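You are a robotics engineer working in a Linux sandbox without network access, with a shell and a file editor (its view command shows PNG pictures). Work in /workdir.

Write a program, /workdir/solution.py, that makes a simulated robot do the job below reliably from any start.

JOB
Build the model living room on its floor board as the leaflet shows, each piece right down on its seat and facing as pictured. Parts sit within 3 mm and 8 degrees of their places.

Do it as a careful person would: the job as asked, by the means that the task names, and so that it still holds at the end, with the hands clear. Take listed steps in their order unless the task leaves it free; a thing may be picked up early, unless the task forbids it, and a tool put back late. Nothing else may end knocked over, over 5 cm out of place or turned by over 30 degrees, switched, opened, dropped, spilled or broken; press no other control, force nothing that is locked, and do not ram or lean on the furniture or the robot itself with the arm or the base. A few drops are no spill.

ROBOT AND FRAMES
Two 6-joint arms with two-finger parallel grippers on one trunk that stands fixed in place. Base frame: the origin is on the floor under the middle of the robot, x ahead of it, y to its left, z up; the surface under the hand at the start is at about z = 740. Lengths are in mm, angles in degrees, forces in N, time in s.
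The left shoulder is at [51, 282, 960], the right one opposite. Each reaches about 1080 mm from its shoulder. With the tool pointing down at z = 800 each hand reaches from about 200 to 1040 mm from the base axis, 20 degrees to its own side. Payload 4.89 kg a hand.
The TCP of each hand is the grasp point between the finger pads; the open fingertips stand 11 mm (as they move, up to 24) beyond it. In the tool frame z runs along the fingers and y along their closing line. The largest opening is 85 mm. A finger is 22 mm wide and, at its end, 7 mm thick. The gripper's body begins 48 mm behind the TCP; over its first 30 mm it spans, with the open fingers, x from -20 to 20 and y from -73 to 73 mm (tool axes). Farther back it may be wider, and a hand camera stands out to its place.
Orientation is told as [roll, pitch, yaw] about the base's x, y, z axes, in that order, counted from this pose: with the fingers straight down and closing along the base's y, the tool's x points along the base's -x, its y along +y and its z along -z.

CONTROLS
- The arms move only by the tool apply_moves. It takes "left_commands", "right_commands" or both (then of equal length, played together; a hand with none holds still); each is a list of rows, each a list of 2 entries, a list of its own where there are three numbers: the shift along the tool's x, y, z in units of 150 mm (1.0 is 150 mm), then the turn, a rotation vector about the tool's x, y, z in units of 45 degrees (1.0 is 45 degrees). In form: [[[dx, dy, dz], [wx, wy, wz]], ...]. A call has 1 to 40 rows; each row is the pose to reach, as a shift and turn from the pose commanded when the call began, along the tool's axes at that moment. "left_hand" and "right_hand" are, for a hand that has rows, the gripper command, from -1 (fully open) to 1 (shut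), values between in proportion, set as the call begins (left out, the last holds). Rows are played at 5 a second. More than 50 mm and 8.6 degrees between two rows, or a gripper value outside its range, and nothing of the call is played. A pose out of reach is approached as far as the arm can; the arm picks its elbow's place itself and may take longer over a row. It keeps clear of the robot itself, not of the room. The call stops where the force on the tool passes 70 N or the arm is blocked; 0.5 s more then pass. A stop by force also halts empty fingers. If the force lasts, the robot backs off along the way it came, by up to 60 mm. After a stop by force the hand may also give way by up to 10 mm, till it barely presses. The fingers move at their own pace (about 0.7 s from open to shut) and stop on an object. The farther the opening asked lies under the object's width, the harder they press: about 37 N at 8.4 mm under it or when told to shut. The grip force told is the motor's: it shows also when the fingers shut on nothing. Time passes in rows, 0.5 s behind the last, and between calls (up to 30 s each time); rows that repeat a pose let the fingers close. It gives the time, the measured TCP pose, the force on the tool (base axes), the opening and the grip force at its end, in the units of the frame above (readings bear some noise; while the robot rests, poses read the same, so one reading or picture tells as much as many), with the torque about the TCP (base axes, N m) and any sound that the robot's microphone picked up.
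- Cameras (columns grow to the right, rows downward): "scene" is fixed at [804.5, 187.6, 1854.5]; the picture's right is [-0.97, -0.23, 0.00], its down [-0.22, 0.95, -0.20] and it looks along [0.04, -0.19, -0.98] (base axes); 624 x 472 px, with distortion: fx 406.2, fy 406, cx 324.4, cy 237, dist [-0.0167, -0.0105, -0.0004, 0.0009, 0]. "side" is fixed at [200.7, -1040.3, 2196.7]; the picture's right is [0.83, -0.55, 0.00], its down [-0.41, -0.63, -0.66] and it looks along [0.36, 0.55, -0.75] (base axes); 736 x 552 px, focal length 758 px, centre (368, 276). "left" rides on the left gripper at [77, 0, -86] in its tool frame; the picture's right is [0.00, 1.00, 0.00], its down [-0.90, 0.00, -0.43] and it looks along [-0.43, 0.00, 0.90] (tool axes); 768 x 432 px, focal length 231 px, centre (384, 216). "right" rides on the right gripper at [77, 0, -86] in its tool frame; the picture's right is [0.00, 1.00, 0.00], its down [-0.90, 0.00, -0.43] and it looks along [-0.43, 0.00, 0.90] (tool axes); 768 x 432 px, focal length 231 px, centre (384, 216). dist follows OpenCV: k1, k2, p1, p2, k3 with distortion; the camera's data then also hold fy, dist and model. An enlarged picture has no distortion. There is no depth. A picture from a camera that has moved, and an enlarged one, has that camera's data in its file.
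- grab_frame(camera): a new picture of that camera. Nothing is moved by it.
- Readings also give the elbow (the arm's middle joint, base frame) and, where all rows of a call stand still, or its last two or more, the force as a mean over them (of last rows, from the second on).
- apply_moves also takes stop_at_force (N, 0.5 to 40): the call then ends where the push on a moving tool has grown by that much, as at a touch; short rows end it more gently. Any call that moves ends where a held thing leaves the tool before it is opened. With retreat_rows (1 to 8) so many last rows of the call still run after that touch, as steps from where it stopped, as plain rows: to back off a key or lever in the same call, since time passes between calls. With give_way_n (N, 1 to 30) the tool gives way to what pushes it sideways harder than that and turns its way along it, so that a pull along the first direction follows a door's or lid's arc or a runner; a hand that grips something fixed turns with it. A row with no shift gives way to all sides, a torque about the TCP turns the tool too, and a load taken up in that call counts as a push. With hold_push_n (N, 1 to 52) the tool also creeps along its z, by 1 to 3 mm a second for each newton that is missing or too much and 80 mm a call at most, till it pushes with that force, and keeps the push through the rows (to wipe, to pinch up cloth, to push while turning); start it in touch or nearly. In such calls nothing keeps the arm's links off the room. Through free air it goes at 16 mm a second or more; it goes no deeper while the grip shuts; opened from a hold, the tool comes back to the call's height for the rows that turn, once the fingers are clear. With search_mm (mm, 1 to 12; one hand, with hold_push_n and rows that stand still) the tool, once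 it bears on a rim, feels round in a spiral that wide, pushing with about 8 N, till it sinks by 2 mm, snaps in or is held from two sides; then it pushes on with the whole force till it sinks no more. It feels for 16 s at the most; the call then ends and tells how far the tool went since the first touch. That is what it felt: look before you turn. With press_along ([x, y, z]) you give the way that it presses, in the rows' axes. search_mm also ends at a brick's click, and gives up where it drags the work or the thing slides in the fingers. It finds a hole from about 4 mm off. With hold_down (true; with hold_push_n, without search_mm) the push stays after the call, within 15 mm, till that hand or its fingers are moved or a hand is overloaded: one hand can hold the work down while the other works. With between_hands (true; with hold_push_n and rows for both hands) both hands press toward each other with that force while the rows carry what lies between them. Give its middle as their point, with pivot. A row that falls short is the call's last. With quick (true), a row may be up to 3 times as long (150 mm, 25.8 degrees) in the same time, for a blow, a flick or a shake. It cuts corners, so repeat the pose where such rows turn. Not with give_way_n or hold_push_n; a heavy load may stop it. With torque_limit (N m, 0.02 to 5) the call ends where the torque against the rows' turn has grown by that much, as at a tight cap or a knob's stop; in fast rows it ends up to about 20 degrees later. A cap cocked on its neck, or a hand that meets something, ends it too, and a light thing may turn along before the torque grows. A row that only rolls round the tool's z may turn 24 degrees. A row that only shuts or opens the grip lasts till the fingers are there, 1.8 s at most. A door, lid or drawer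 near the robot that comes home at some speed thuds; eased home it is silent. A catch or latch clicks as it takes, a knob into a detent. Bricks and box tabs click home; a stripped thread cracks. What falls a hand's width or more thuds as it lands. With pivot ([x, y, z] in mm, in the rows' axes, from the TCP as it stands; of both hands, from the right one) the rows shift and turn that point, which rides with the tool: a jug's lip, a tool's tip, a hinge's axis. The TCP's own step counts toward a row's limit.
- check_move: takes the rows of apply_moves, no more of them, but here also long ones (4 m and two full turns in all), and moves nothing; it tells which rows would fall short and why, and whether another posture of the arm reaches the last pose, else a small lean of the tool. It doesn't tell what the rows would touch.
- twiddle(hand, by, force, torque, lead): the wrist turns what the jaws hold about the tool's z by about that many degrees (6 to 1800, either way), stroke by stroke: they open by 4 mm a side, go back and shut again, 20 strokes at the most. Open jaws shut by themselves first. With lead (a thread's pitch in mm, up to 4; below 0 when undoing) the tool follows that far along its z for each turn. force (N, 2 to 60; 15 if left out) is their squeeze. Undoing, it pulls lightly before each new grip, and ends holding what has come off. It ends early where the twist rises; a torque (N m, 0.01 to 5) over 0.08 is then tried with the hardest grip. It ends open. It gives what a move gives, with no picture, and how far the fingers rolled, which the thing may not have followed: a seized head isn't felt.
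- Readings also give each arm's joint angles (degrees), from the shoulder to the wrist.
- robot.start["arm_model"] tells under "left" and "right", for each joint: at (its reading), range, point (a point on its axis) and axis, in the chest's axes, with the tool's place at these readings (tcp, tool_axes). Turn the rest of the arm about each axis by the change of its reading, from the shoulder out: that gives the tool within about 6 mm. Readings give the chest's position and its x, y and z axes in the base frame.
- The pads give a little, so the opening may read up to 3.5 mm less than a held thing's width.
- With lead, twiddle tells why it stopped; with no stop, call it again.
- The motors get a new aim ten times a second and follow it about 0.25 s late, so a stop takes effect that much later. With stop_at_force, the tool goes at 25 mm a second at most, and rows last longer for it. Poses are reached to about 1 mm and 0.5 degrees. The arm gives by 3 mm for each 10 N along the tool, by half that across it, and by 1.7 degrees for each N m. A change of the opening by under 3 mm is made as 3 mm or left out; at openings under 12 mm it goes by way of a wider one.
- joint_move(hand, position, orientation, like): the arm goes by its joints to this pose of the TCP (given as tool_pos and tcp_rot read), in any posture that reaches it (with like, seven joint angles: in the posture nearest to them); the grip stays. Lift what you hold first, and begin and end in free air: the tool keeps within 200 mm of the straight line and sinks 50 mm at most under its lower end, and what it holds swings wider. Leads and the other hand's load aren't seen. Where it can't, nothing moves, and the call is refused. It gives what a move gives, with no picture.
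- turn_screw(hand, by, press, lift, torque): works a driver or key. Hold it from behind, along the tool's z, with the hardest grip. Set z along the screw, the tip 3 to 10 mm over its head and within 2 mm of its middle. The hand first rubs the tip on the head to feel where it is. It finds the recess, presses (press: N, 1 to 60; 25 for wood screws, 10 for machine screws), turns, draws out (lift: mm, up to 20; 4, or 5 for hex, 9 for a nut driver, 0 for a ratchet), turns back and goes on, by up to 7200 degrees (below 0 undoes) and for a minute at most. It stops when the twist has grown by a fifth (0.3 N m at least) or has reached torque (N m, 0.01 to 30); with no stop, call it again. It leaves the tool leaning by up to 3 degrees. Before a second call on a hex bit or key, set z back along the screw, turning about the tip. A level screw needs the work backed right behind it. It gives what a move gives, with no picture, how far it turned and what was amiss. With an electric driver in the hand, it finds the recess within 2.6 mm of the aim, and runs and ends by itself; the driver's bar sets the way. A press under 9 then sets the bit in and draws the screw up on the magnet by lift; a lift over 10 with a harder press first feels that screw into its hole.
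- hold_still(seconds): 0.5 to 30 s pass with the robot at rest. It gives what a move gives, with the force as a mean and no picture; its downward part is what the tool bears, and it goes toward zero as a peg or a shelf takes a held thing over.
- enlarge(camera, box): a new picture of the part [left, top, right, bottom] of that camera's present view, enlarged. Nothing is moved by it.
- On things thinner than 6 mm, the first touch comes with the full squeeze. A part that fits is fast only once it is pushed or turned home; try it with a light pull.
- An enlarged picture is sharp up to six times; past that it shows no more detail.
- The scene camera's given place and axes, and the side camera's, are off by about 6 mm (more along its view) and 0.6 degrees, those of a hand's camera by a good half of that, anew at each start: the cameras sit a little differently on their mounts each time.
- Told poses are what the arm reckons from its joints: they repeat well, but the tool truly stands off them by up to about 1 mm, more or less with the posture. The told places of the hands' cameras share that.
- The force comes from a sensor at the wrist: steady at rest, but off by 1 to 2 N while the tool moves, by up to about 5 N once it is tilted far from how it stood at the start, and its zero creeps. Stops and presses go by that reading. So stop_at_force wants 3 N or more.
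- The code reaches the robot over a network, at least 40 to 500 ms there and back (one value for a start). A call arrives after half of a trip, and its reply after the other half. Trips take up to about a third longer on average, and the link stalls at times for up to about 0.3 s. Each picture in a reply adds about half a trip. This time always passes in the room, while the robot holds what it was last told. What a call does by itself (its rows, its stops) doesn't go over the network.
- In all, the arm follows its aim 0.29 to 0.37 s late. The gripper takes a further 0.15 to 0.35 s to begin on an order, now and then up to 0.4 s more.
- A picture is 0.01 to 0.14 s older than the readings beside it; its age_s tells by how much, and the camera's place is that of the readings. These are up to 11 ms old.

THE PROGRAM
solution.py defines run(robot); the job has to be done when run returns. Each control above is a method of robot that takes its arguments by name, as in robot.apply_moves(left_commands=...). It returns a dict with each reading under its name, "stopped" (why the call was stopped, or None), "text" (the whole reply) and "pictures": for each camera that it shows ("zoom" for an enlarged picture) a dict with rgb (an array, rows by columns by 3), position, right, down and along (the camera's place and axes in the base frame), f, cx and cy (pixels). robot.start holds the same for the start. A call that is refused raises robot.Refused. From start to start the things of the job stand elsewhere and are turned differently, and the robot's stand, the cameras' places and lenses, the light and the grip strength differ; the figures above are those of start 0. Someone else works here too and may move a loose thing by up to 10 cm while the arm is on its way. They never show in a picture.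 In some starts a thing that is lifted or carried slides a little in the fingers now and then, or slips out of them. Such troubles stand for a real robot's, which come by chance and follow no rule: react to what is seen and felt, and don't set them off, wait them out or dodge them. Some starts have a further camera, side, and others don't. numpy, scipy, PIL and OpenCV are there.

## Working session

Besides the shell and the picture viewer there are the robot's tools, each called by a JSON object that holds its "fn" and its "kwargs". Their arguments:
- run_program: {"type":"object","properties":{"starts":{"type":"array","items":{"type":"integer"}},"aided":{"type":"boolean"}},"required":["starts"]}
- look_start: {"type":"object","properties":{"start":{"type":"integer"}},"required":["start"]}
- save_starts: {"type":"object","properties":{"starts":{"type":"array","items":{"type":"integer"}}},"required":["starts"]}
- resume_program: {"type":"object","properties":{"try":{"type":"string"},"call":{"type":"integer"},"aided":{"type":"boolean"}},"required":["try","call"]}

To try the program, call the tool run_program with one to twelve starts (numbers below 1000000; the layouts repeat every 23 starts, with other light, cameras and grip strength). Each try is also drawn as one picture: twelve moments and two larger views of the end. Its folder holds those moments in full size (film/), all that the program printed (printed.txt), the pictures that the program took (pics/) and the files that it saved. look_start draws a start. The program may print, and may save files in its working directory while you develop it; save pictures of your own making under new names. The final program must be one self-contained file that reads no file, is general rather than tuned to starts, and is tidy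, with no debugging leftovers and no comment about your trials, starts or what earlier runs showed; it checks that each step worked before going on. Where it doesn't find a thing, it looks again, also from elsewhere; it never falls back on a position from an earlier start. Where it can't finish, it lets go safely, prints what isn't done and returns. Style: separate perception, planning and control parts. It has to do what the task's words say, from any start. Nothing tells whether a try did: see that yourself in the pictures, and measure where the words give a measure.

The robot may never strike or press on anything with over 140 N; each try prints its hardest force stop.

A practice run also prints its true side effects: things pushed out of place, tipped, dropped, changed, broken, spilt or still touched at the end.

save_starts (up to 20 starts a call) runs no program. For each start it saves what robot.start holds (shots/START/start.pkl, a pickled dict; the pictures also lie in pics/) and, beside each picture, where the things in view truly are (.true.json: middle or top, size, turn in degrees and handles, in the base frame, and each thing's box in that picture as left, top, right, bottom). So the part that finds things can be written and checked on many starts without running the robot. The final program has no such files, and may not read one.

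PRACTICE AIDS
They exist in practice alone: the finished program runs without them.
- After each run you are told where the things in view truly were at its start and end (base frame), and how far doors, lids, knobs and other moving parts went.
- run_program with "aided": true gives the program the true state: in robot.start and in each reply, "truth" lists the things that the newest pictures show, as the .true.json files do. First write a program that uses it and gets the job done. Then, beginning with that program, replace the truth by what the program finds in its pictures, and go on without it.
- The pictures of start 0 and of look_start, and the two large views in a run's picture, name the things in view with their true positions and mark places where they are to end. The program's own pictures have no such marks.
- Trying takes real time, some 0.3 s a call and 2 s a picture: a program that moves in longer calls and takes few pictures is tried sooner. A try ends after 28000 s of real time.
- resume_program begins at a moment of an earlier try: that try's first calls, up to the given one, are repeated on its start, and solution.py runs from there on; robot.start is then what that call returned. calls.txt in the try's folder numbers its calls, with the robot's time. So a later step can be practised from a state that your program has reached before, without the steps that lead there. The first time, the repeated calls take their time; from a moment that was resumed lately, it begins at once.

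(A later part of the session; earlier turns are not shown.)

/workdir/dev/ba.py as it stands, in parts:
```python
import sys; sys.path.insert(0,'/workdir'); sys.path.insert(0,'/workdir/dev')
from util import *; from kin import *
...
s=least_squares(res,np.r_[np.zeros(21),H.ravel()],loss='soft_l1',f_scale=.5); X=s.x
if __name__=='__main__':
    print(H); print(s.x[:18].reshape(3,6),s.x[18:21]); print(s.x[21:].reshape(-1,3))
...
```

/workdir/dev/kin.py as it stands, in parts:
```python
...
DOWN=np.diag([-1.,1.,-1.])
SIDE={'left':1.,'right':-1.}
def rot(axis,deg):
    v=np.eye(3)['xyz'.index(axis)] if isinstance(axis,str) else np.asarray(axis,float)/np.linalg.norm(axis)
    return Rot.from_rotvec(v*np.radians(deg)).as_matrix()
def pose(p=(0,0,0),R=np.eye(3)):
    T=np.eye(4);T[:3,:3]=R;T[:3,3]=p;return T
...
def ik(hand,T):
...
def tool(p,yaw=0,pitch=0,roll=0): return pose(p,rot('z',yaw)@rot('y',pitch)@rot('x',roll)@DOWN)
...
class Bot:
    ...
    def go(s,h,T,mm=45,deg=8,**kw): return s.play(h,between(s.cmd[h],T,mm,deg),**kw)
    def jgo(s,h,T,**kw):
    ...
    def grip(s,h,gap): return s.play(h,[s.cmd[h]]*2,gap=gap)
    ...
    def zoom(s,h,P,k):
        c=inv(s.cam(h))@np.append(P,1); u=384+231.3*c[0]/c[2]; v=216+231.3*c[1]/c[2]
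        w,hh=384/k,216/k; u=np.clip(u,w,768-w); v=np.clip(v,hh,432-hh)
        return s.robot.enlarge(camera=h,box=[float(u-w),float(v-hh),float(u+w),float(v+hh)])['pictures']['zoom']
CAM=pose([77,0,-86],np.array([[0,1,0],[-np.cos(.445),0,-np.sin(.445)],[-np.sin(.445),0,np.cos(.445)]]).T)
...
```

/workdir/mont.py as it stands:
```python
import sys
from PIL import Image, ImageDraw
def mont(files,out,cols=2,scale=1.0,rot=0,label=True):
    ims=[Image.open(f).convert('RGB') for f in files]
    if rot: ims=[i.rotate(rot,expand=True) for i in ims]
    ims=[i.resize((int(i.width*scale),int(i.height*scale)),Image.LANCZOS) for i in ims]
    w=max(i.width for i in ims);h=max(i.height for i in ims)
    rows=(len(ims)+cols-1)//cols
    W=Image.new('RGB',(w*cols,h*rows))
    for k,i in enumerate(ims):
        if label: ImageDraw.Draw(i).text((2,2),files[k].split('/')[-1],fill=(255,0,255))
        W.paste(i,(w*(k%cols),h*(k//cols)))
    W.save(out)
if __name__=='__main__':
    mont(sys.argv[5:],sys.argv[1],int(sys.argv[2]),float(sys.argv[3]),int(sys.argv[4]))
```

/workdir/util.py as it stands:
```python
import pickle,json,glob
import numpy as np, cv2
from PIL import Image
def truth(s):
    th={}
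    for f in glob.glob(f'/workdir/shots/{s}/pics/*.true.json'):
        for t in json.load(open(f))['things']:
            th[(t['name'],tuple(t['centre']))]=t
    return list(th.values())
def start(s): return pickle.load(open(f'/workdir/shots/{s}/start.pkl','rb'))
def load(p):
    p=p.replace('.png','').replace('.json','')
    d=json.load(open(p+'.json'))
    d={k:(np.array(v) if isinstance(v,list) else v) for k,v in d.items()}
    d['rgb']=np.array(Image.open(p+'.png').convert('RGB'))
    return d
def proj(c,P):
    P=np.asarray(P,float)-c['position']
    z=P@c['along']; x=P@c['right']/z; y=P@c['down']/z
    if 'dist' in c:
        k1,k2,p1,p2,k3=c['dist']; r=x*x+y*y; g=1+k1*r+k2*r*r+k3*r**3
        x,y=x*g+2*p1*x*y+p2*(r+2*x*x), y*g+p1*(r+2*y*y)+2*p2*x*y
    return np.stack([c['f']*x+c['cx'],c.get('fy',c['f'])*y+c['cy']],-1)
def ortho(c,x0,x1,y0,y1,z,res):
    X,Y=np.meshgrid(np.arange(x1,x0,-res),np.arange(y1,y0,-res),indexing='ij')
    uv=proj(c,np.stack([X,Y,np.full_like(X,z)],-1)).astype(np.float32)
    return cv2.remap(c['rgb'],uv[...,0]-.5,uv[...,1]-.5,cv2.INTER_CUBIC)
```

View /workdir/tmp/a.png

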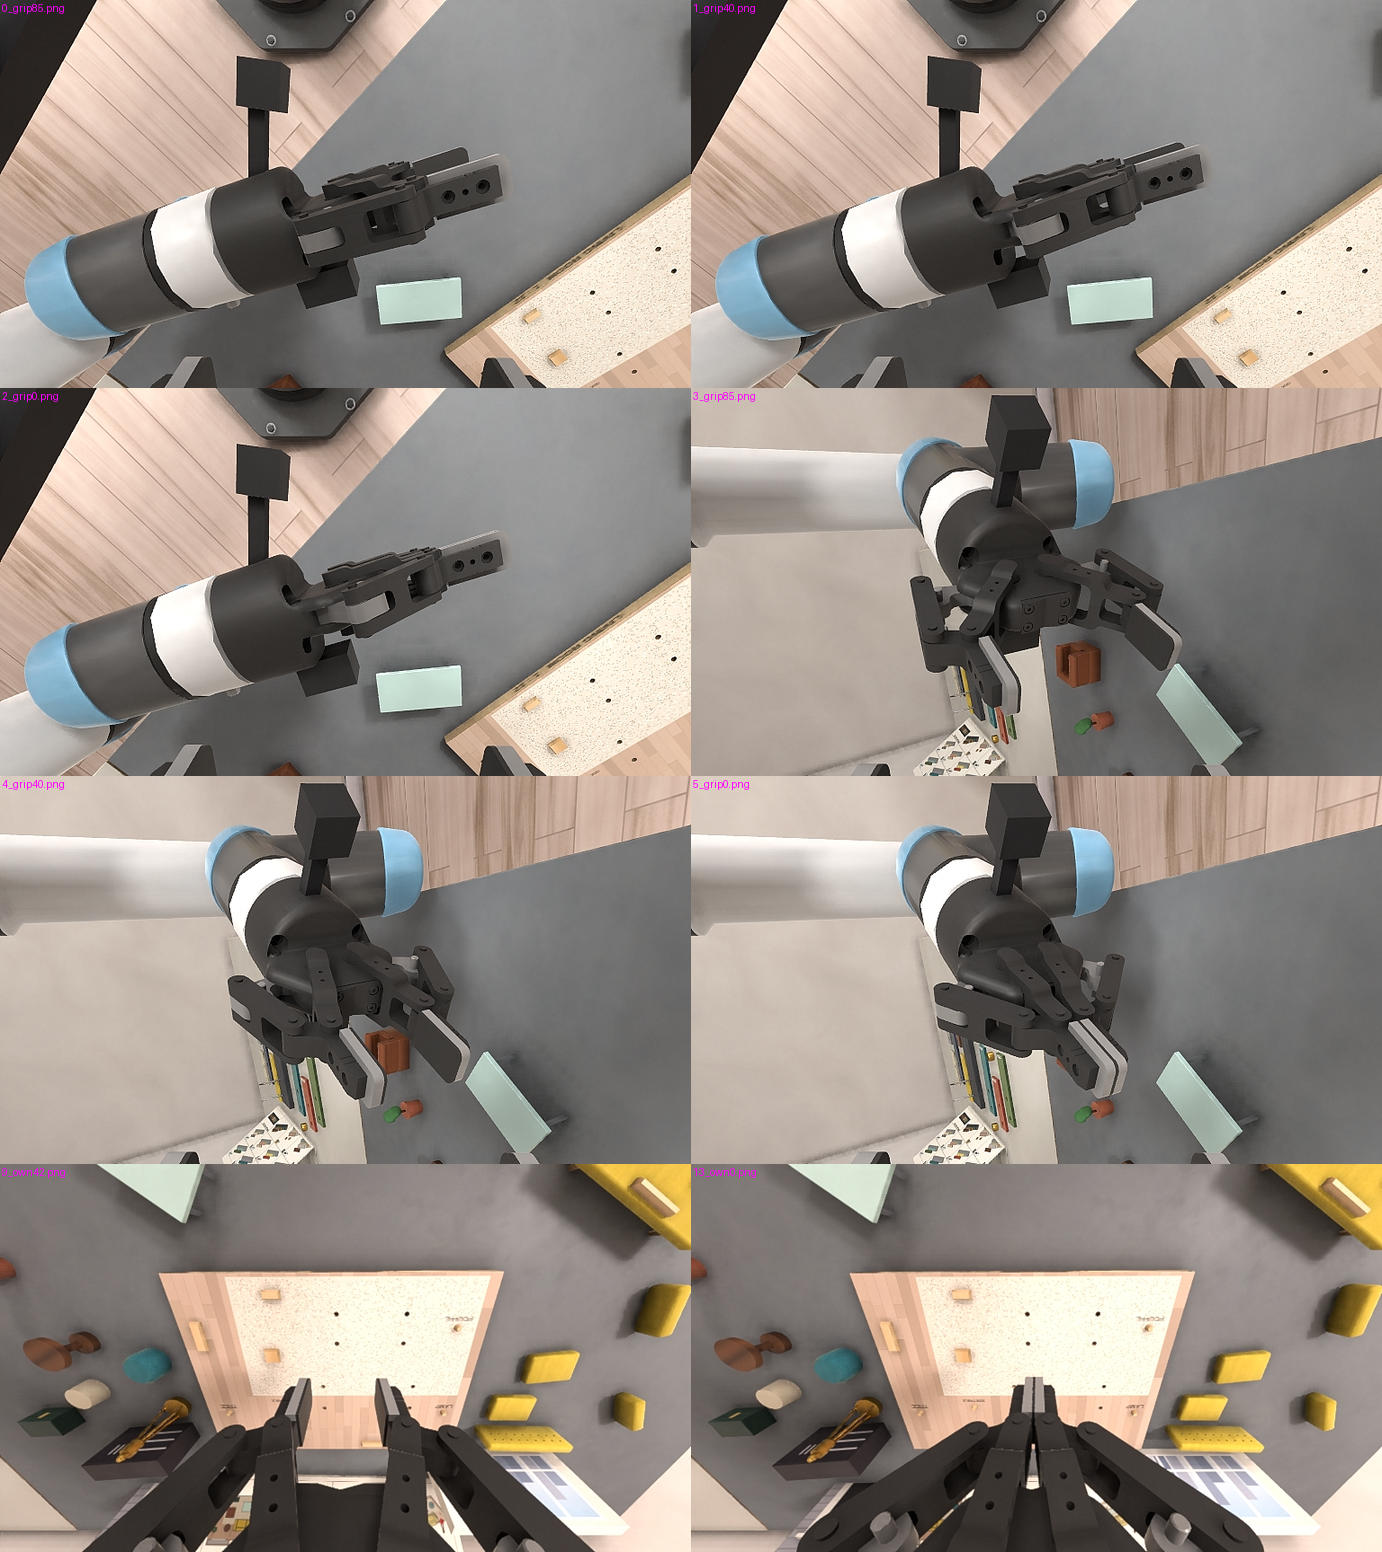

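View /workdir/tmp/b.png

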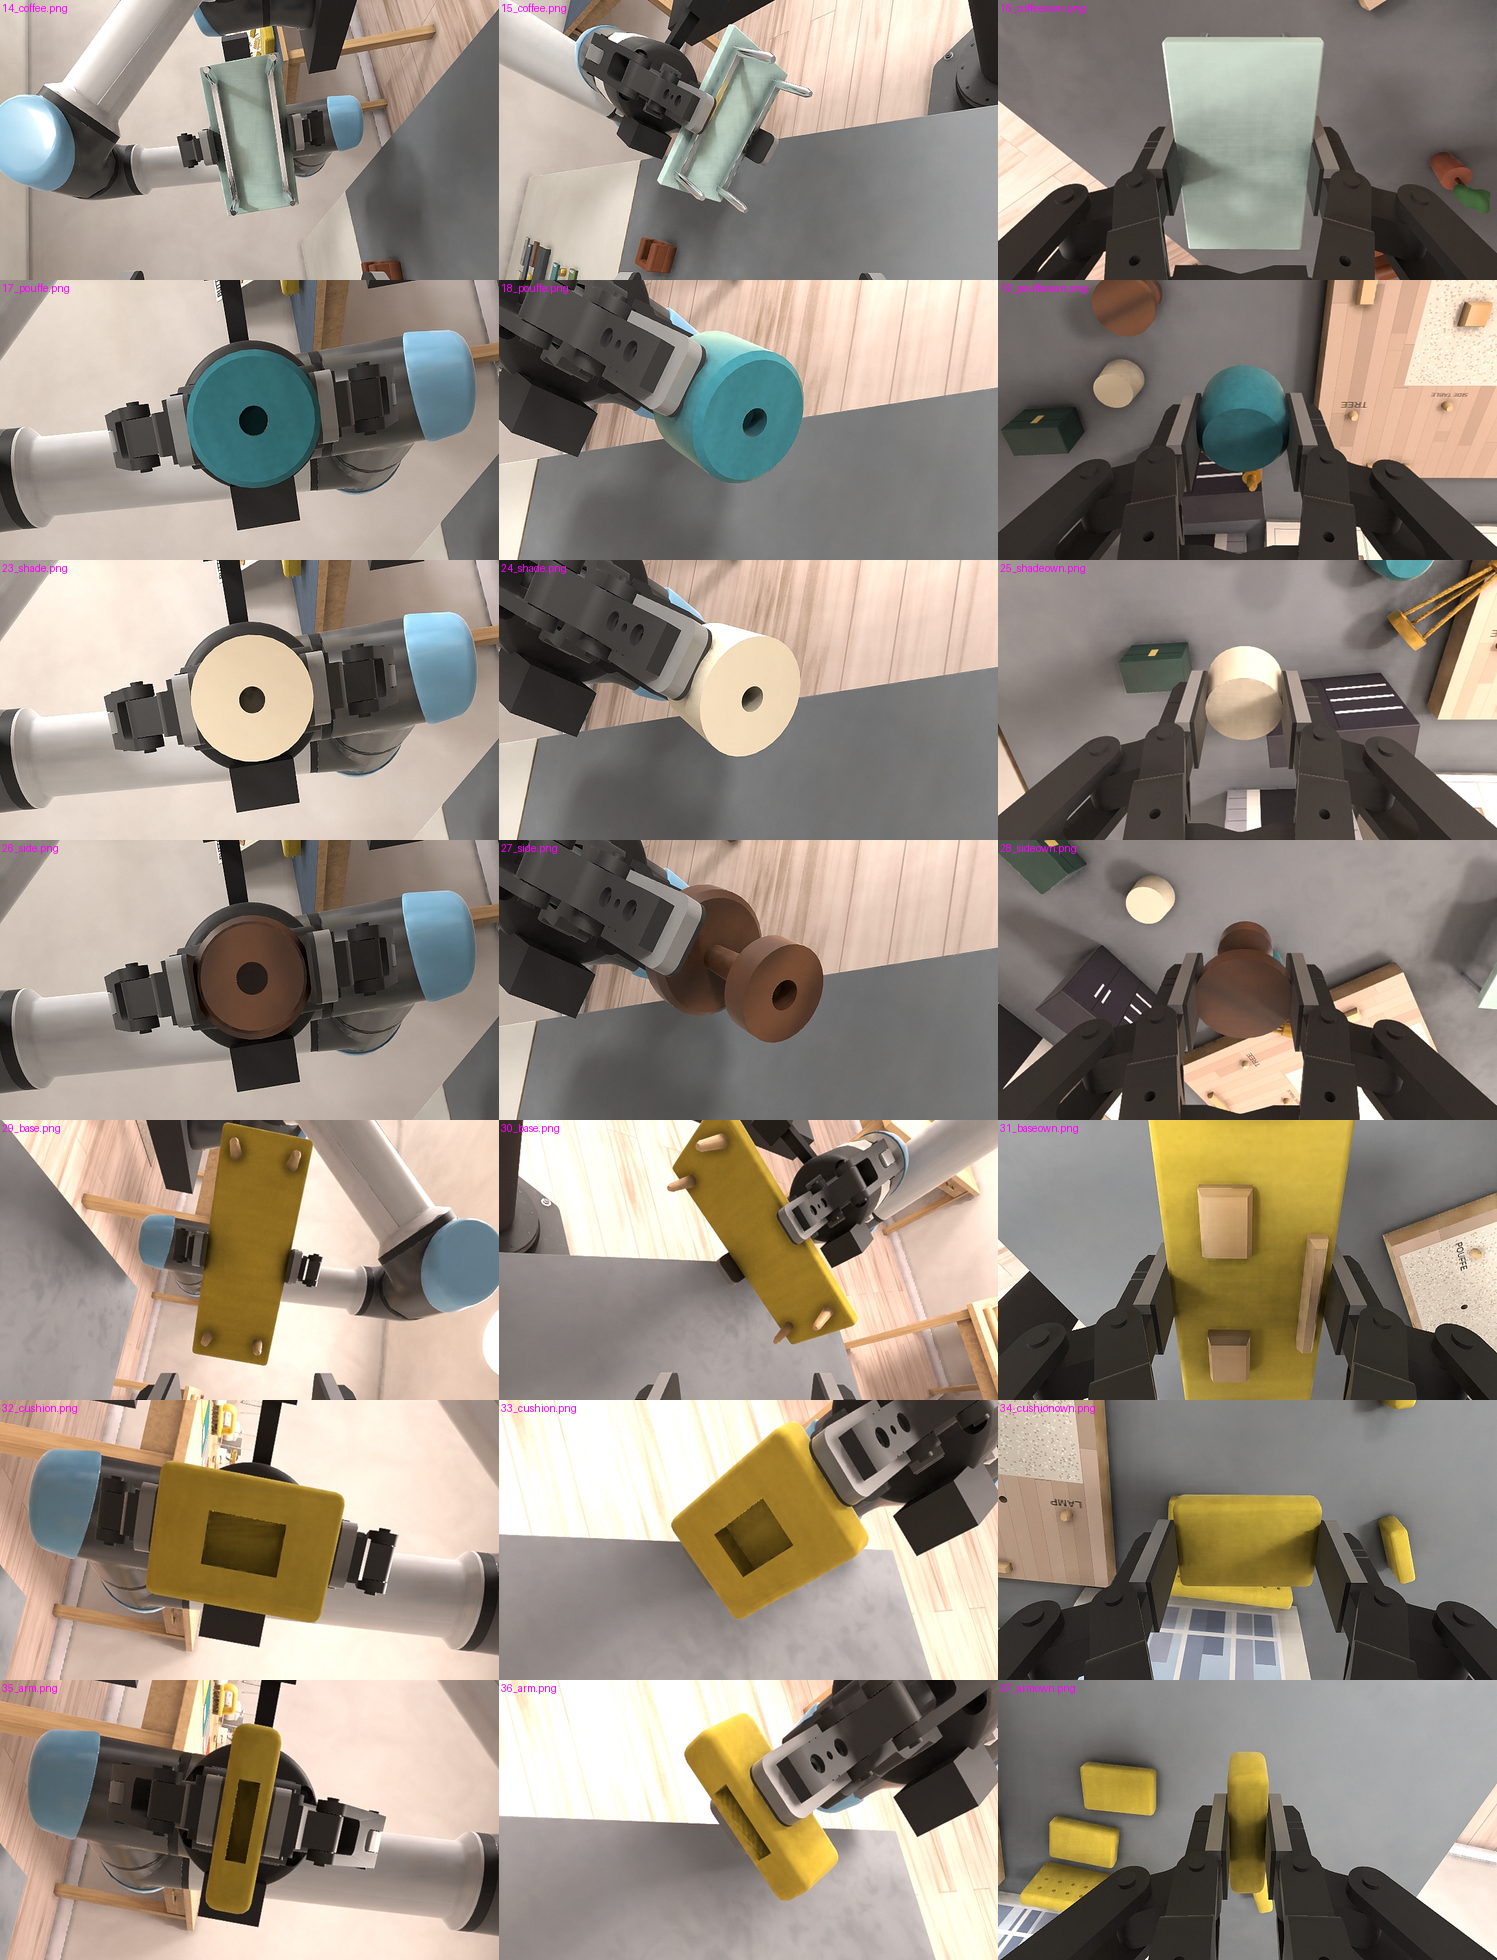

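```bash
cd /workdir && cat > dev/g1.py <<'EOF'
import sys; sys.path.insert(0,'/workdir'); sys.path.insert(0,'/workdir/dev')
from util import *; from kin import *
log=pickle.load(open('runs/005_start4/log.pkl','rb'))
COR={'right':[2.22,1.44,-8.38,-0.16,-0.29,-0.06],'left':[-1.91,-0.4,0.29,-0.16,0.3,-0.26]}
def fix(c,h):
    R=np.stack([c['right'],c['down'],c['along']],1); v=COR[h]
    T=pose(c['position'],R)@pose(v[:3],Rot.from_rotvec(v[3:6],degrees=True).as_matrix())
    T[:3,3]+=np.array([-1.61,.79,.89])/2*SIDE[h]
    c=dict(c); c['position']=T[:3,3]; c['right'],c['down'],c['along']=T[:3,:3].T; return c
def plane(c,T,a0,a1,b0,b1,res,step=10):
    A,B=np.meshgrid(np.arange(a0,a1,res),np.arange(b0,b1,res))
    P=A[...,None]*T[:3,0]+B[...,None]*T[:3,1]+T[:3,3]
    uv=proj(c,P).astype(np.float32); im=cv2.remap(c['rgb'],uv[...,0]-.5,uv[...,1]-.5,cv2.INTER_CUBIC)
    im=(255*(im/255.)**.7).astype(np.uint8)
    for a in np.arange(np.ceil(a0/step)*step,a1,step):
        r=int(round((a-a0)/res)); im[::4,r]=(255,0,0); cv2.putText(im,str(int(a)),(r+1,10),0,.33,(0,0,255))
    for a in np.arange(np.ceil(b0/step)*step,b1,step):
        r=int(round((a-b0)/res)); im[r,::4]=(255,0,0); cv2.putText(im,str(int(a)),(1,r-1),0,.33,(0,0,255))
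    return im
if __name__=='__main__':
    l=log[0]; T=l[3]
    a=plane(fix(l[4],'left'),T[:,[2,0,1,3]],-200,40,-80,140,.33,20)
    l=log[17]; T=l[3]
    b=plane(fix(l[4],'left'),T[:,[1,0,2,3]]@pose((0,0,32)),-30,30,-27.5,27.5,.33/4,5)
    top=np.hstack([a,b[:a.shape[0]]])
    bot=np.hstack([log[22][4]['rgb'],log[21][4]['rgb']])[:,:top.shape[1]]
    Image.fromarray(np.vstack([top,bot])).save('tmp/a.png')
EOF
python3 dev/g1.py; sed -n 66,90p runs/005_start4/calls.txt | tr '\n' ';'
```

```text
66 123.0 s apply_moves;67 124.6 s apply_moves;68 125.6 s apply_moves;69 128.0 s apply_moves;70 130.4 s apply_moves;71 136.5 s apply_moves;72 137.7 s apply_moves;73 140.4 s hold_still;74 144.8 s apply_moves;75 149.8 s apply_moves;76 150.0 s enlarge;77 152.5 s apply_moves;78 152.7 s enlarge;79 156.0 s apply_moves;80 160.5 s apply_moves;81 160.7 s enlarge;82 162.6 s apply_moves;83 165.5 s apply_moves;84 167.6 s apply_moves;85 168.6 s apply_moves;86 170.9 s apply_moves;87 172.3 s apply_moves;88 174.6 s apply_moves;89 176.1 s apply_moves;90 178.7 s hold_still;
```

View /workdir/tmp/a.png

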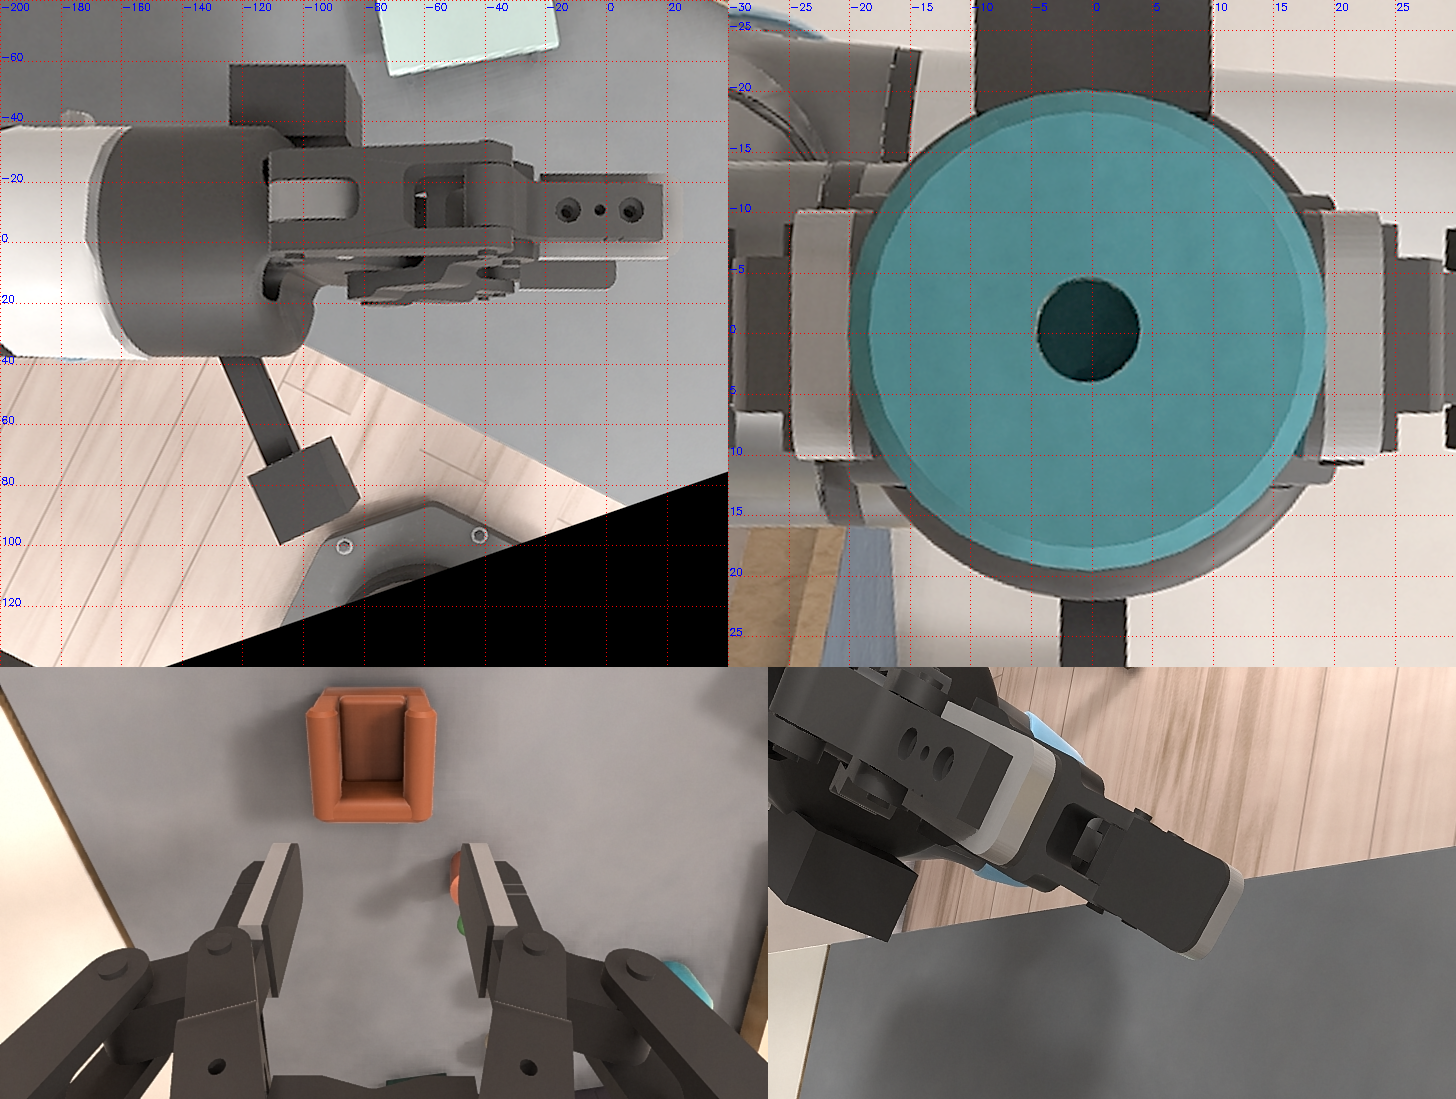

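```bash
cd /workdir && cat > dev/t3.py <<'EOF'
def run(robot):
    b=Bot(robot); h='right'
    def st(): print([b.r[h+k] for k in ('_tool_pos','_tcp_rot','_finger_gap','_grip_force','_contact_force')])
    st(); robot.grab_frame(camera=h)
    b.grip(h,47); st(); robot.grab_frame(camera=h)
    b.r=robot.hold_still(seconds=1); st()
    print([t for t in b.r['truth'] if 'lamp' in t['name'] or 'chair' in t['name']])
EOF
cat dev/kin.py dev/t3.py > solution.py
```

```text
(no output)
```

{"fn": "resume_program", "kwargs": {"try": "005_start4", "call": 87, "aided": true}}

```text
start 4: the program ran to its end; ended at 176 s after 4 calls; force stops 0; side effects: none; picture: runs/006_start4/film.png
truly, at the start (base frame, mm): model window wall middle [1027.0, 179.0, 797.0], turned -90.0 degrees; model fireplace wall middle [1115.0, -383.0, 797.0], turned -88.0 degrees; model sofa base middle [657.0, 212.0, 759.0], turned -116.0 degrees; model sofa arm middle [925.0, 352.0, 753.0], turned -62.0 degrees; model seat cushion middle [855.0, 212.0, 746.0], turned -83.0 degrees; model sofa arm middle [778.0, 302.0, 753.0], turned -76.0 degrees; model seat cushion middle [923.0, 184.0, 746.0], turned -91.0 degrees; model sofa back middle [970.0, 205.0, 761.0], turned -92.0 degrees; model coffee table middle [643.0, -227.0, 760.0], turned -126.0 degrees; model sideboard middle [979.0, -356.0, 775.0], turned -84.0 degrees; model armchair middle [641.0, -482.0, 766.0], turned -99.0 degrees; model trunk middle [942.0, -501.0, 755.0], turned -87.0 degrees; model pouffe middle [847.0, -317.0, 755.0], turned -102.0 degrees; model side table middle [819.0, -396.0, 762.0], turned -63.0 degrees; model tree middle [729.0, -444.0, 772.0], turned -129.0 degrees; model lamp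 stand middle [924.0, -313.0, 788.0], turned -92.0 degrees
truly, at the end (base frame, mm): model window wall middle [1027.0, 179.0, 797.0], turned -90.0 degrees; model fireplace wall middle [1115.0, -383.0, 797.0], turned -88.0 degrees; model sofa base middle [657.0, 212.0, 759.0], turned -116.0 degrees; model sofa arm middle [925.0, 352.0, 753.0], turned -62.0 degrees; model seat cushion middle [855.0, 212.0, 746.0], turned -83.0 degrees; model sofa arm middle [778.0, 302.0, 753.0], turned -76.0 degrees; model seat cushion middle [923.0, 184.0, 746.0], turned -91.0 degrees; model sofa back middle [970.0, 205.0, 761.0], turned -92.0 degrees; model coffee table middle [643.0, -227.0, 760.0], turned -126.0 degrees; model sideboard middle [979.0, -356.0, 775.0], turned -84.0 degrees; model armchair middle [641.0, -480.0, 766.0], turned -99.0 degrees; model trunk middle [942.0, -501.0, 755.0], turned -87.0 degrees; model pouffe middle [848.0, -318.0, 755.0], turned -102.0 degrees; model side table middle [819.0, -396.0, 762.0], turned -63.0 degrees; model tree middle [729.0, -444.0, 772.0], turned -129.0 degrees; model lamp stand middle [924.0, -313.0, 788.0], turned -92.0 degrees
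[[895.0, -425.8, 770.6], [0.0, 0.0, -0.1], 58.5, 0.1, [0.8, -0.5, 0.5]]
[[894.8, -425.9, 770.5], [0.0, 0.0, -0.1], 47.1, 0.0, [0.4, -0.6, 0.2]]
[[894.9, -425.9, 770.5], [0.0, 0.0, -0.1], 47.1, 0.2, [0.5, -0.3, 0.2]]
[{'name': 'model armchair', 'centre': [641.0, -480.0, 766.0], 'size': [56.0, 55.0, 53.0], 'yaw': -99.0, 'tilt': 0, 'foot_top_z': [740.0, 793.0]}, {'name': 'model lamp stand', 'centre': [924.0, -313.0, 788.0], 'size': [34.0, 34.0, 97.0], 'yaw': -92.0, 'tilt': 0, 'foot_top_z': [740.0, 837.0]}]
```

{"fn": "resume_program", "kwargs": {"try": "005_start4", "call": 70, "aided": true}}

```text
start 4: the program ran to its end; ended at 139 s after 4 calls; force stops 0; side effects: model chair is still touched; picture: runs/007_start4/film.png
truly, at the start (base frame, mm): model window wall middle [1027.0, 179.0, 797.0], turned -90.0 degrees; model fireplace wall middle [1115.0, -383.0, 797.0], turned -88.0 degrees; model sofa base middle [657.0, 212.0, 759.0], turned -116.0 degrees; model sofa arm middle [925.0, 352.0, 753.0], turned -62.0 degrees; model seat cushion middle [855.0, 212.0, 746.0], turned -83.0 degrees; model sofa arm middle [778.0, 302.0, 753.0], turned -76.0 degrees; model seat cushion middle [923.0, 184.0, 746.0], turned -91.0 degrees; model sofa back middle [970.0, 205.0, 761.0], turned -92.0 degrees; model coffee table middle [643.0, -227.0, 760.0], turned -126.0 degrees; model sideboard middle [979.0, -356.0, 775.0], turned -84.0 degrees; model armchair middle [641.0, -482.0, 766.0], turned -99.0 degrees; model trunk middle [942.0, -501.0, 755.0], turned -87.0 degrees; model pouffe middle [847.0, -317.0, 755.0], turned -102.0 degrees; model side table middle [819.0, -396.0, 762.0], turned -63.0 degrees; model tree middle [729.0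, -444.0, 772.0], turned -129.0 degrees; model lamp stand middle [924.0, -313.0, 788.0], turned -92.0 degrees
truly, at the end (base frame, mm): model window wall middle [1027.0, 179.0, 797.0], turned -90.0 degrees; model fireplace wall middle [1115.0, -383.0, 797.0], turned -88.0 degrees; model sofa base middle [657.0, 212.0, 759.0], turned -116.0 degrees; model sofa arm middle [925.0, 352.0, 753.0], turned -62.0 degrees; model seat cushion middle [855.0, 212.0, 746.0], turned -83.0 degrees; model sofa arm middle [778.0, 302.0, 753.0], turned -76.0 degrees; model seat cushion middle [923.0, 184.0, 746.0], turned -91.0 degrees; model sofa back middle [970.0, 205.0, 761.0], turned -92.0 degrees; model coffee table middle [643.0, -227.0, 760.0], turned -126.0 degrees; model sideboard middle [979.0, -356.0, 775.0], turned -84.0 degrees; model armchair middle [641.0, -490.0, 766.0], turned -95.0 degrees; model trunk middle [942.0, -501.0, 755.0], turned -87.0 degrees; model pouffe middle [848.0, -318.0, 755.0], turned -102.0 degrees; model side table middle [819.0, -396.0, 762.0], turned -63.0 degrees; model tree middle [729.0, -444.0, 772.0], turned -129.0 degrees; model lamp stand middle [924.0, -313.0, 788.0], turned -92.0 degrees
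[[643.7, -481.8, 785.0], [0.4, -0.8, -8.9], 80.7, 0.0, [3.1, 1.1, 23.8]]
[[643.7, -481.7, 784.9], [0.2, -0.8, -8.8], 80.7, 12.4, [2.4, 0.7, 24.3]]
[[643.7, -481.7, 784.9], [0.2, -0.8, -8.8], 80.7, 12.0, [2.3, 0.5, 24.3]]
[{'name': 'model armchair', 'centre': [641.0, -490.0, 766.0], 'size': [56.0, 55.0, 53.0], 'yaw': -95.0, 'tilt': 0, 'foot_top_z': [740.0, 793.0]}, {'name': 'model lamp stand', 'centre': [924.0, -313.0, 788.0], 'size': [34.0, 34.0, 97.0], 'yaw': -92.0, 'tilt': 0, 'foot_top_z': [740.0, 837.0]}]
```

```bash
cd /workdir; python3 mont.py tmp/a.png 2 1 0 $(ls runs/007_start4/pics/*right.png | tail -2)
```

```text
(no output)
```

View /workdir/tmp/a.png

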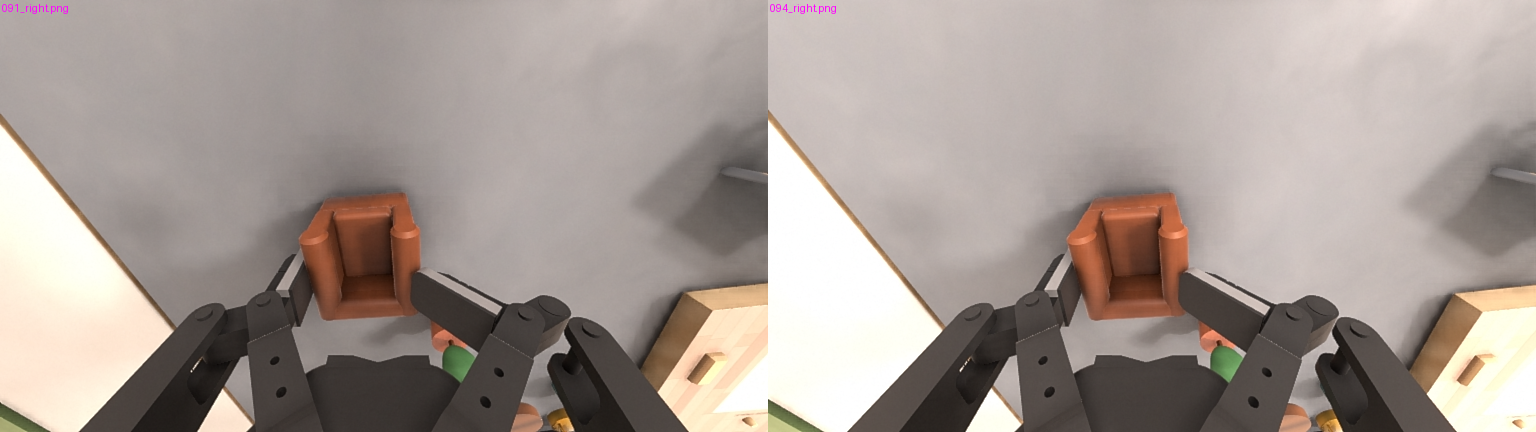

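```bash
cd /workdir && cat > dev/t3.py <<'EOF'
def run(robot):
    b=Bot(robot); h='right'
    def st(): print([b.r[h+k] for k in ('_tool_pos','_tcp_rot','_finger_gap','_grip_force','_contact_force')], [(t['centre'],t['yaw']) for t in b.r['truth'] if 'chair' in t['name']])
    st(); robot.grab_frame(camera=h)
    b.go(h,tool((641,-482,820),-9)); st(); robot.grab_frame(camera=h)
    b.go(h,tool((641,-482,775),-9)); st(); robot.grab_frame(camera=h)
    b.grip(h,40); st(); b.grip(h,20); st(); b.grip(h,0); st(); robot.grab_frame(camera=h)
EOF
cat dev/kin.py dev/t3.py > solution.py
```

```text
(no output)
```

{"fn": "resume_program", "kwargs": {"try": "005_start4", "call": 69, "aided": true}}

```text
start 4: the program ran to its end; ended at 137 s after 9 calls; force stops 0; side effects: none; picture: runs/008_start4/film.png
truly, at the start (base frame, mm): model window wall middle [1027.0, 179.0, 797.0], turned -90.0 degrees; model fireplace wall middle [1115.0, -383.0, 797.0], turned -88.0 degrees; model sofa base middle [657.0, 212.0, 759.0], turned -116.0 degrees; model sofa arm middle [925.0, 352.0, 753.0], turned -62.0 degrees; model seat cushion middle [855.0, 212.0, 746.0], turned -83.0 degrees; model sofa arm middle [778.0, 302.0, 753.0], turned -76.0 degrees; model seat cushion middle [923.0, 184.0, 746.0], turned -91.0 degrees; model sofa back middle [970.0, 205.0, 761.0], turned -92.0 degrees; model coffee table middle [643.0, -227.0, 760.0], turned -126.0 degrees; model sideboard middle [979.0, -356.0, 775.0], turned -84.0 degrees; model armchair middle [641.0, -482.0, 766.0], turned -99.0 degrees; model trunk middle [942.0, -501.0, 755.0], turned -87.0 degrees; model pouffe middle [847.0, -317.0, 755.0], turned -102.0 degrees; model side table middle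 [819.0, -396.0, 762.0], turned -63.0 degrees; model tree middle [729.0, -444.0, 772.0], turned -129.0 degrees; model lamp stand middle [924.0, -313.0, 788.0], turned -92.0 degrees
truly, at the end (base frame, mm): model window wall middle [1027.0, 179.0, 797.0], turned -90.0 degrees; model fireplace wall middle [1115.0, -383.0, 797.0], turned -88.0 degrees; model sofa base middle [657.0, 212.0, 759.0], turned -116.0 degrees; model sofa arm middle [925.0, 352.0, 753.0], turned -62.0 degrees; model seat cushion middle [855.0, 212.0, 746.0], turned -83.0 degrees; model sofa arm middle [778.0, 302.0, 753.0], turned -76.0 degrees; model seat cushion middle [923.0, 184.0, 746.0], turned -91.0 degrees; model sofa back middle [970.0, 205.0, 761.0], turned -92.0 degrees; model coffee table middle [643.0, -227.0, 760.0], turned -126.0 degrees; model sideboard middle [979.0, -356.0, 775.0], turned -84.0 degrees; model armchair middle [649.0, -396.0, 766.0], turned -76.0 degrees; model trunk middle [942.0, -501.0, 755.0], turned -87.0 degrees; model pouffe middle [848.0, -318.0, 755.0], turned -102.0 degrees; model side table middle [819.0, -396.0, 762.0], turned -63.0 degrees; model tree middle [729.0, -444.0, 772.0], turned -129.0 degrees; model lamp stand middle [924.0, -313.0, 788.0], turned -92.0 degrees
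[[641.0, -482.2, 885.2], [0.0, 0.2, -9.2], 78.9, 0.0, [0.6, -0.2, 0.2]] [([641.0, -482.0, 766.0], -99.0)]
[[641.2, -482.1, 820.1], [0.1, -0.2, -8.6], 78.9, 0.0, [-0.2, -0.5, 0.4]] [([647.0, -422.0, 766.0], -77.0)]
[[641.9, -481.9, 775.1], [0.1, -0.3, -8.6], 78.9, 0.1, [0.4, -0.5, 0.0]] [([649.0, -396.0, 766.0], -76.0)]
[[641.7, -481.9, 774.9], [0.1, -0.3, -8.6], 39.6, 0.1, [0.4, -0.7, 0.0]] [([649.0, -396.0, 766.0], -76.0)]
[[641.7, -481.9, 774.9], [0.1, -0.3, -8.6], 19.5, 0.0, [0.2, -0.5, 0.1]] [([649.0, -396.0, 766.0], -76.0)]
[[641.7, -481.9, 774.9], [0.1, -0.3, -8.6], 0.0, 18.4, [0.3, -0.7, -0.2]] [([649.0, -396.0, 766.0], -76.0)]
```

```bash
cd /workdir && cat > dev/r1.py <<'EOF'
import sys; sys.path.insert(0,'/workdir'); sys.path.insert(0,'/workdir/dev')
from util import *; from kin import *
def best(h,c,yaw,L,H,minsl=3,deltas=range(0,75,5)):
    P=pose((c[0],c[1],c[2]),rot('z',yaw))
    for d in deltas:
        out=[]
        for sd in {d,-d}:
          for off in (0,-L/4,L/4,-L/2+18,L/2-18):
            for t in range(-65,66,10):
              for fl in (0,180):
                T=P@pose((off,0,H-12),rot('z',sd)@rot('y',t)@rot('z',fl)@DOWN)@pose((0,0,-8))
                q,sl=ik(h,T)
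                if sl>minsl and abs(q[5])<172 and 8<q[4]<168 and T[2,0]>-.3: out.append((abs(off)/5+abs(t)/5,sd,off,t,fl,round(sl),np.round(q[4:]).tolist()))
        if out: return min(out)[1:]
for s in range(23):
    r=[]
    for t in truth(s):
        if any(k in t['name'] for k in ('wall','back')):
            h='left' if t['centre'][1]>0 else 'right'
            r.append(f"{t['name'][6:10]} {t['centre'][:2]} {t['yaw']:.0f} {best(h,t['centre'][:2]+[740],t['yaw'],t['size'][0],t['size'][2])[:3]}")
    print(s,' | '.join(r))
for m in (0,2,4,6):
  print(m,best('left',(979,-5,759),-90,212,115,m,[0,.5,1,2,3,4,5]),best('right',(979,-181,759),-90,132,115,m,[0,.5,1,2,3]),best('left',(916,-30,782),-90,120,42,m,[0,1,2,3]))
EOF
python3 dev/r1.py
```

```text
0 wind [1062.0, 296.0] -80 (15, 0, -55) | fire [1091.0, -386.0] -114 (-10, 33.0, 65) | sofa [948.0, 364.0] -114 (0, 0, -5)
1 wind [1043.0, 231.0] -87 (15, 0, -55) | fire [1069.0, -388.0] -70 (20, 0, -55) | sofa [986.0, 221.0] -102 (-15, 0, 35)
2 wind [1029.0, 244.0] -99 (20, 53.0, -55) | fire [1074.0, -311.0] -86 (-35, 0, 55) | sofa [938.0, 356.0] -75 (0, 0, -5)
3 wind [1035.0, 234.0] -96 (20, 0, -65) | fire [1034.0, -360.0] -89 (-20, 0, 55) | sofa [918.0, 316.0] -105 (0, 0, -5)
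4 wind [1027.0, 179.0] -90 (15, 0, -55) | fire [1115.0, -383.0] -88 (-55, 0, 55) | sofa [970.0, 205.0] -92 (0, 0, -25)
5 wind [1036.0, 289.0] -100 (20, 88.0, -65) | fire [1054.0, -363.0] -91 (-20, -33.0, 65) | sofa [914.0, 355.0] -81 (0, 0, -5)
6 wind [1074.0, 252.0] -110 (-35, 0, 55) | fire [1068.0, -418.0] -118 (0, 33.0, 55) | sofa [975.0, 246.0] -98 (5, 30.0, -25)
7 wind [1041.0, 318.0] -84 (15, 0, -45) | fire [1037.0, -389.0] -93 (-15, -33.0, 65) | sofa [982.0, 252.0] -85 (0, 0, -15)
8 wind [1051.0, 295.0] -112 (-20, 0, 45) | fire [1107.0, -375.0] -93 (-45, 0, 55) | sofa [910.0, 331.0] -84 (0, 0, -5)
9 wind [1089.0, 294.0] -121 (-20, 53.0, 55) | fire [1038.0, -402.0] -90 (-20, 0, 65) | sofa [951.0, 346.0] -102 (0, 0, -5)
10 wind [1023.0, 312.0] -96 (15, 88.0, -55) | fire [1089.0, -404.0] -102 (-25, 33.0, 65) | sofa [913.0, 326.0] -80 (0, 0, -5)
11 wind [1059.0, 245.0] -104 (-35, -53.0, 55) | fire [1068.0, -407.0] -64 (10, -33.0, -45) | sofa [944.0, 322.0] -80 (0, 0, -5)
12 wind [1087.0, 256.0] -65 (0, -53.0, -65) | fire [1071.0, -405.0] -103 (-20, 0, 55) | sofa [934.0, 352.0] -109 (0, 0, -5)
13 wind [1046.0, 198.0] -96 (25, 0, -65) | fire [1048.0, -340.0] -88 (-20, -33.0, 65) | sofa [965.0, 361.0] -118 (0, 0, -5)
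14 wind [1030.0, 321.0] -80 (5, 0, -55) | fire [1069.0, -404.0] -113 (-5, 33.0, 55) | sofa [941.0, 347.0] -70 (0, 0, -5)
15 wind [1092.0, 268.0] -99 (45, 53.0, -55) | fire [1098.0, -372.0] -102 (-30, 0, 55) | sofa [1012.0, 254.0] -117 (-5, 0, 45)
16 wind [1076.0, 259.0] -92 (35, 0, -55) | fire [1084.0, -374.0] -70 (25, -33.0, -55) | sofa [983.0, 246.0] -96 (5, 42.0, -45)
17 wind [1030.0, 134.0] -93 (20, 0, -55) | fire [1080.0, -383.0] -107 (-15, 33.0, 55) | sofa [1027.0, 331.0] -57 (0, 0, -25)
18 wind [1074.0, 271.0] -61 (0, 0, -65) | fire [1063.0, -420.0] -83 (30, 0, -45) | sofa [961.0, 352.0] -94 (0, 0, -5)
19 wind [1044.0, 226.0] -89 (20, 0, -55) | fire [1078.0, -329.0] -87 (-35, 0, 55) | sofa [1003.0, 336.0] -90 (10, 0, -35)
20 wind [1035.0, 173.0] -94 (20, 0, -55) | fire [1074.0, -365.0] -71 (25, 0, -55) | sofa [962.0, 331.0] -78 (0, 0, -5)
21 wind [1120.0, 370.0] -85 (50, 0, -55) | fire [1085.0, -297.0] -90 (-35, 0, 55) | sofa [940.0, 456.0] -77 (0, 0, -5)
22 wind [1030.0, 271.0] -98 (20, 53.0, -55) | fire [1055.0, -408.0] -95 (-20, 0, 65) | sofa [925.0, 354.0] -76 (0, 0, -5)
0 (0, -88.0, -65, 180, 1, [25.0, 87.0]) (0, 0, 45, 0, 1, [45.0, 84.0]) (0, 0, -25, 180, 1, [66.0, 105.0])
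2 (0.5, -88.0, -65, 180, 3, [25.0, 88.0]) (0, 0, 55, 0, 4, [35.0, 79.0]) (0, 0, -35, 180, 16, [56.0, 104.0])
4 (1, -88.0, -65, 180, 5, [25.0, 89.0]) (0, -33.0, 65, 0, 4, [26.0, 77.0]) (0, 0, -35, 180, 16, [56.0, 104.0])
6 (2, -88.0, -65, 180, 9, [25.0, 91.0]) (-0.5, -33.0, 65, 0, 7, [25.0, 78.0]) (0, 0, -35, 180, 16, [56.0, 104.0])
```

```bash
cd /workdir && cat > dev/t4.py <<'EOF'
import pickle
CLOSE=True
def aimed(R,at,d):
    ray=R@np.array([-np.sin(.12),0,np.cos(.12)])
    return pose(np.array(at)-d*ray-R@CAM[:3,3],R)
def tilt(az,t,spin): return rot('z',az)@rot('y',-t)@rot('z',spin)@DOWN
def calposes(h):
    s=SIDE[h]
    return [aimed(tilt(-s*az,t,-s*sp),(845,-30,759),270) for az,t,sp in ((0,15,0),(85,35,20),(10,35,165))]
def run(robot):
    b=Bot(robot); log=[]
    for h in SIDE: b.jgo(h,tool((420,480*SIDE[h],1050)))
    log.append(('scene','full',None,robot.grab_frame(camera='scene')['pictures']['scene']))
    for x in (0,300):
        for y in (0,227):
            log.append(('scene','tile',None,robot.enlarge(camera='scene',box=[x,y,x+324,y+245])['pictures']['zoom']))
    for h in SIDE:
        for T in calposes(h):
            b.jgo(h,T); log.append((h,'cal',b.T(h),b.zoom(h,(845,-30,759),2)))
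        if CLOSE:
            b.jgo(h,aimed(tilt(0,20,0),(845,300*SIDE[h],759),400))
            for az,t in ((-35,45),(35,45),(0,20)):
                for th in robot.start['truth']:
                    if th['centre'][1]*SIDE[h]<0: continue
                    for d in range(300,600,20):
                        T=aimed(tilt(az,t,0),th['centre'],d)
                        q,sl=ik(h,T)
                        if sl>5 and T[2,3]>900: break
                    else: continue
                    b.jgo(h,T); log.append((h,th['name'],b.T(h),b.zoom(h,th['centre'],float(np.clip(432*d/231/(np.linalg.norm(th['size'])*.9+15),2,6)))))
        b.jgo(h,tool((420,480*SIDE[h],1050)))
    pickle.dump(log,open('log.pkl','wb'))
EOF
cat dev/kin.py dev/t4.py > solution.py; python3 -c "
from solution import *
np.set_printoptions(precision=1,suppress=True)
for h in SIDE:
  for T in calposes(h): print(T[:3,3],ik(h,T))
"
```

```text
[841.  -30.  946.4] (array([ 23. ,  55.5,  40.9, 110.3,  95.8,  22.3]), np.float64(51.469630797976265))
[823.7  38.4 932.2] (array([  8.2,  47.1,  62.9, 119.1,  56. , -94.1]), np.float64(119.84798458837554))
[705.3 -17.1 883.4] (array([  27.3,   39.1,   93.1,  166. ,   99.8, -150.7]), np.float64(254.8786206418647))
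[841.  -30.  946.4] (array([ 19.1,  49.9,  51.5, 115.7,  94.8,  18.5]), np.float64(81.08594077307328))
[823.7 -98.4 932.2] (array([  3.7,  44.5,  67. , 117.5,  55.5, -99.4]), np.float64(135.51166640685972))
[705.3 -42.9 883.4] (array([  22.3,   35.7,  100. ,  170. ,   97. , -154.9]), np.float64(291.01300724896157))
```

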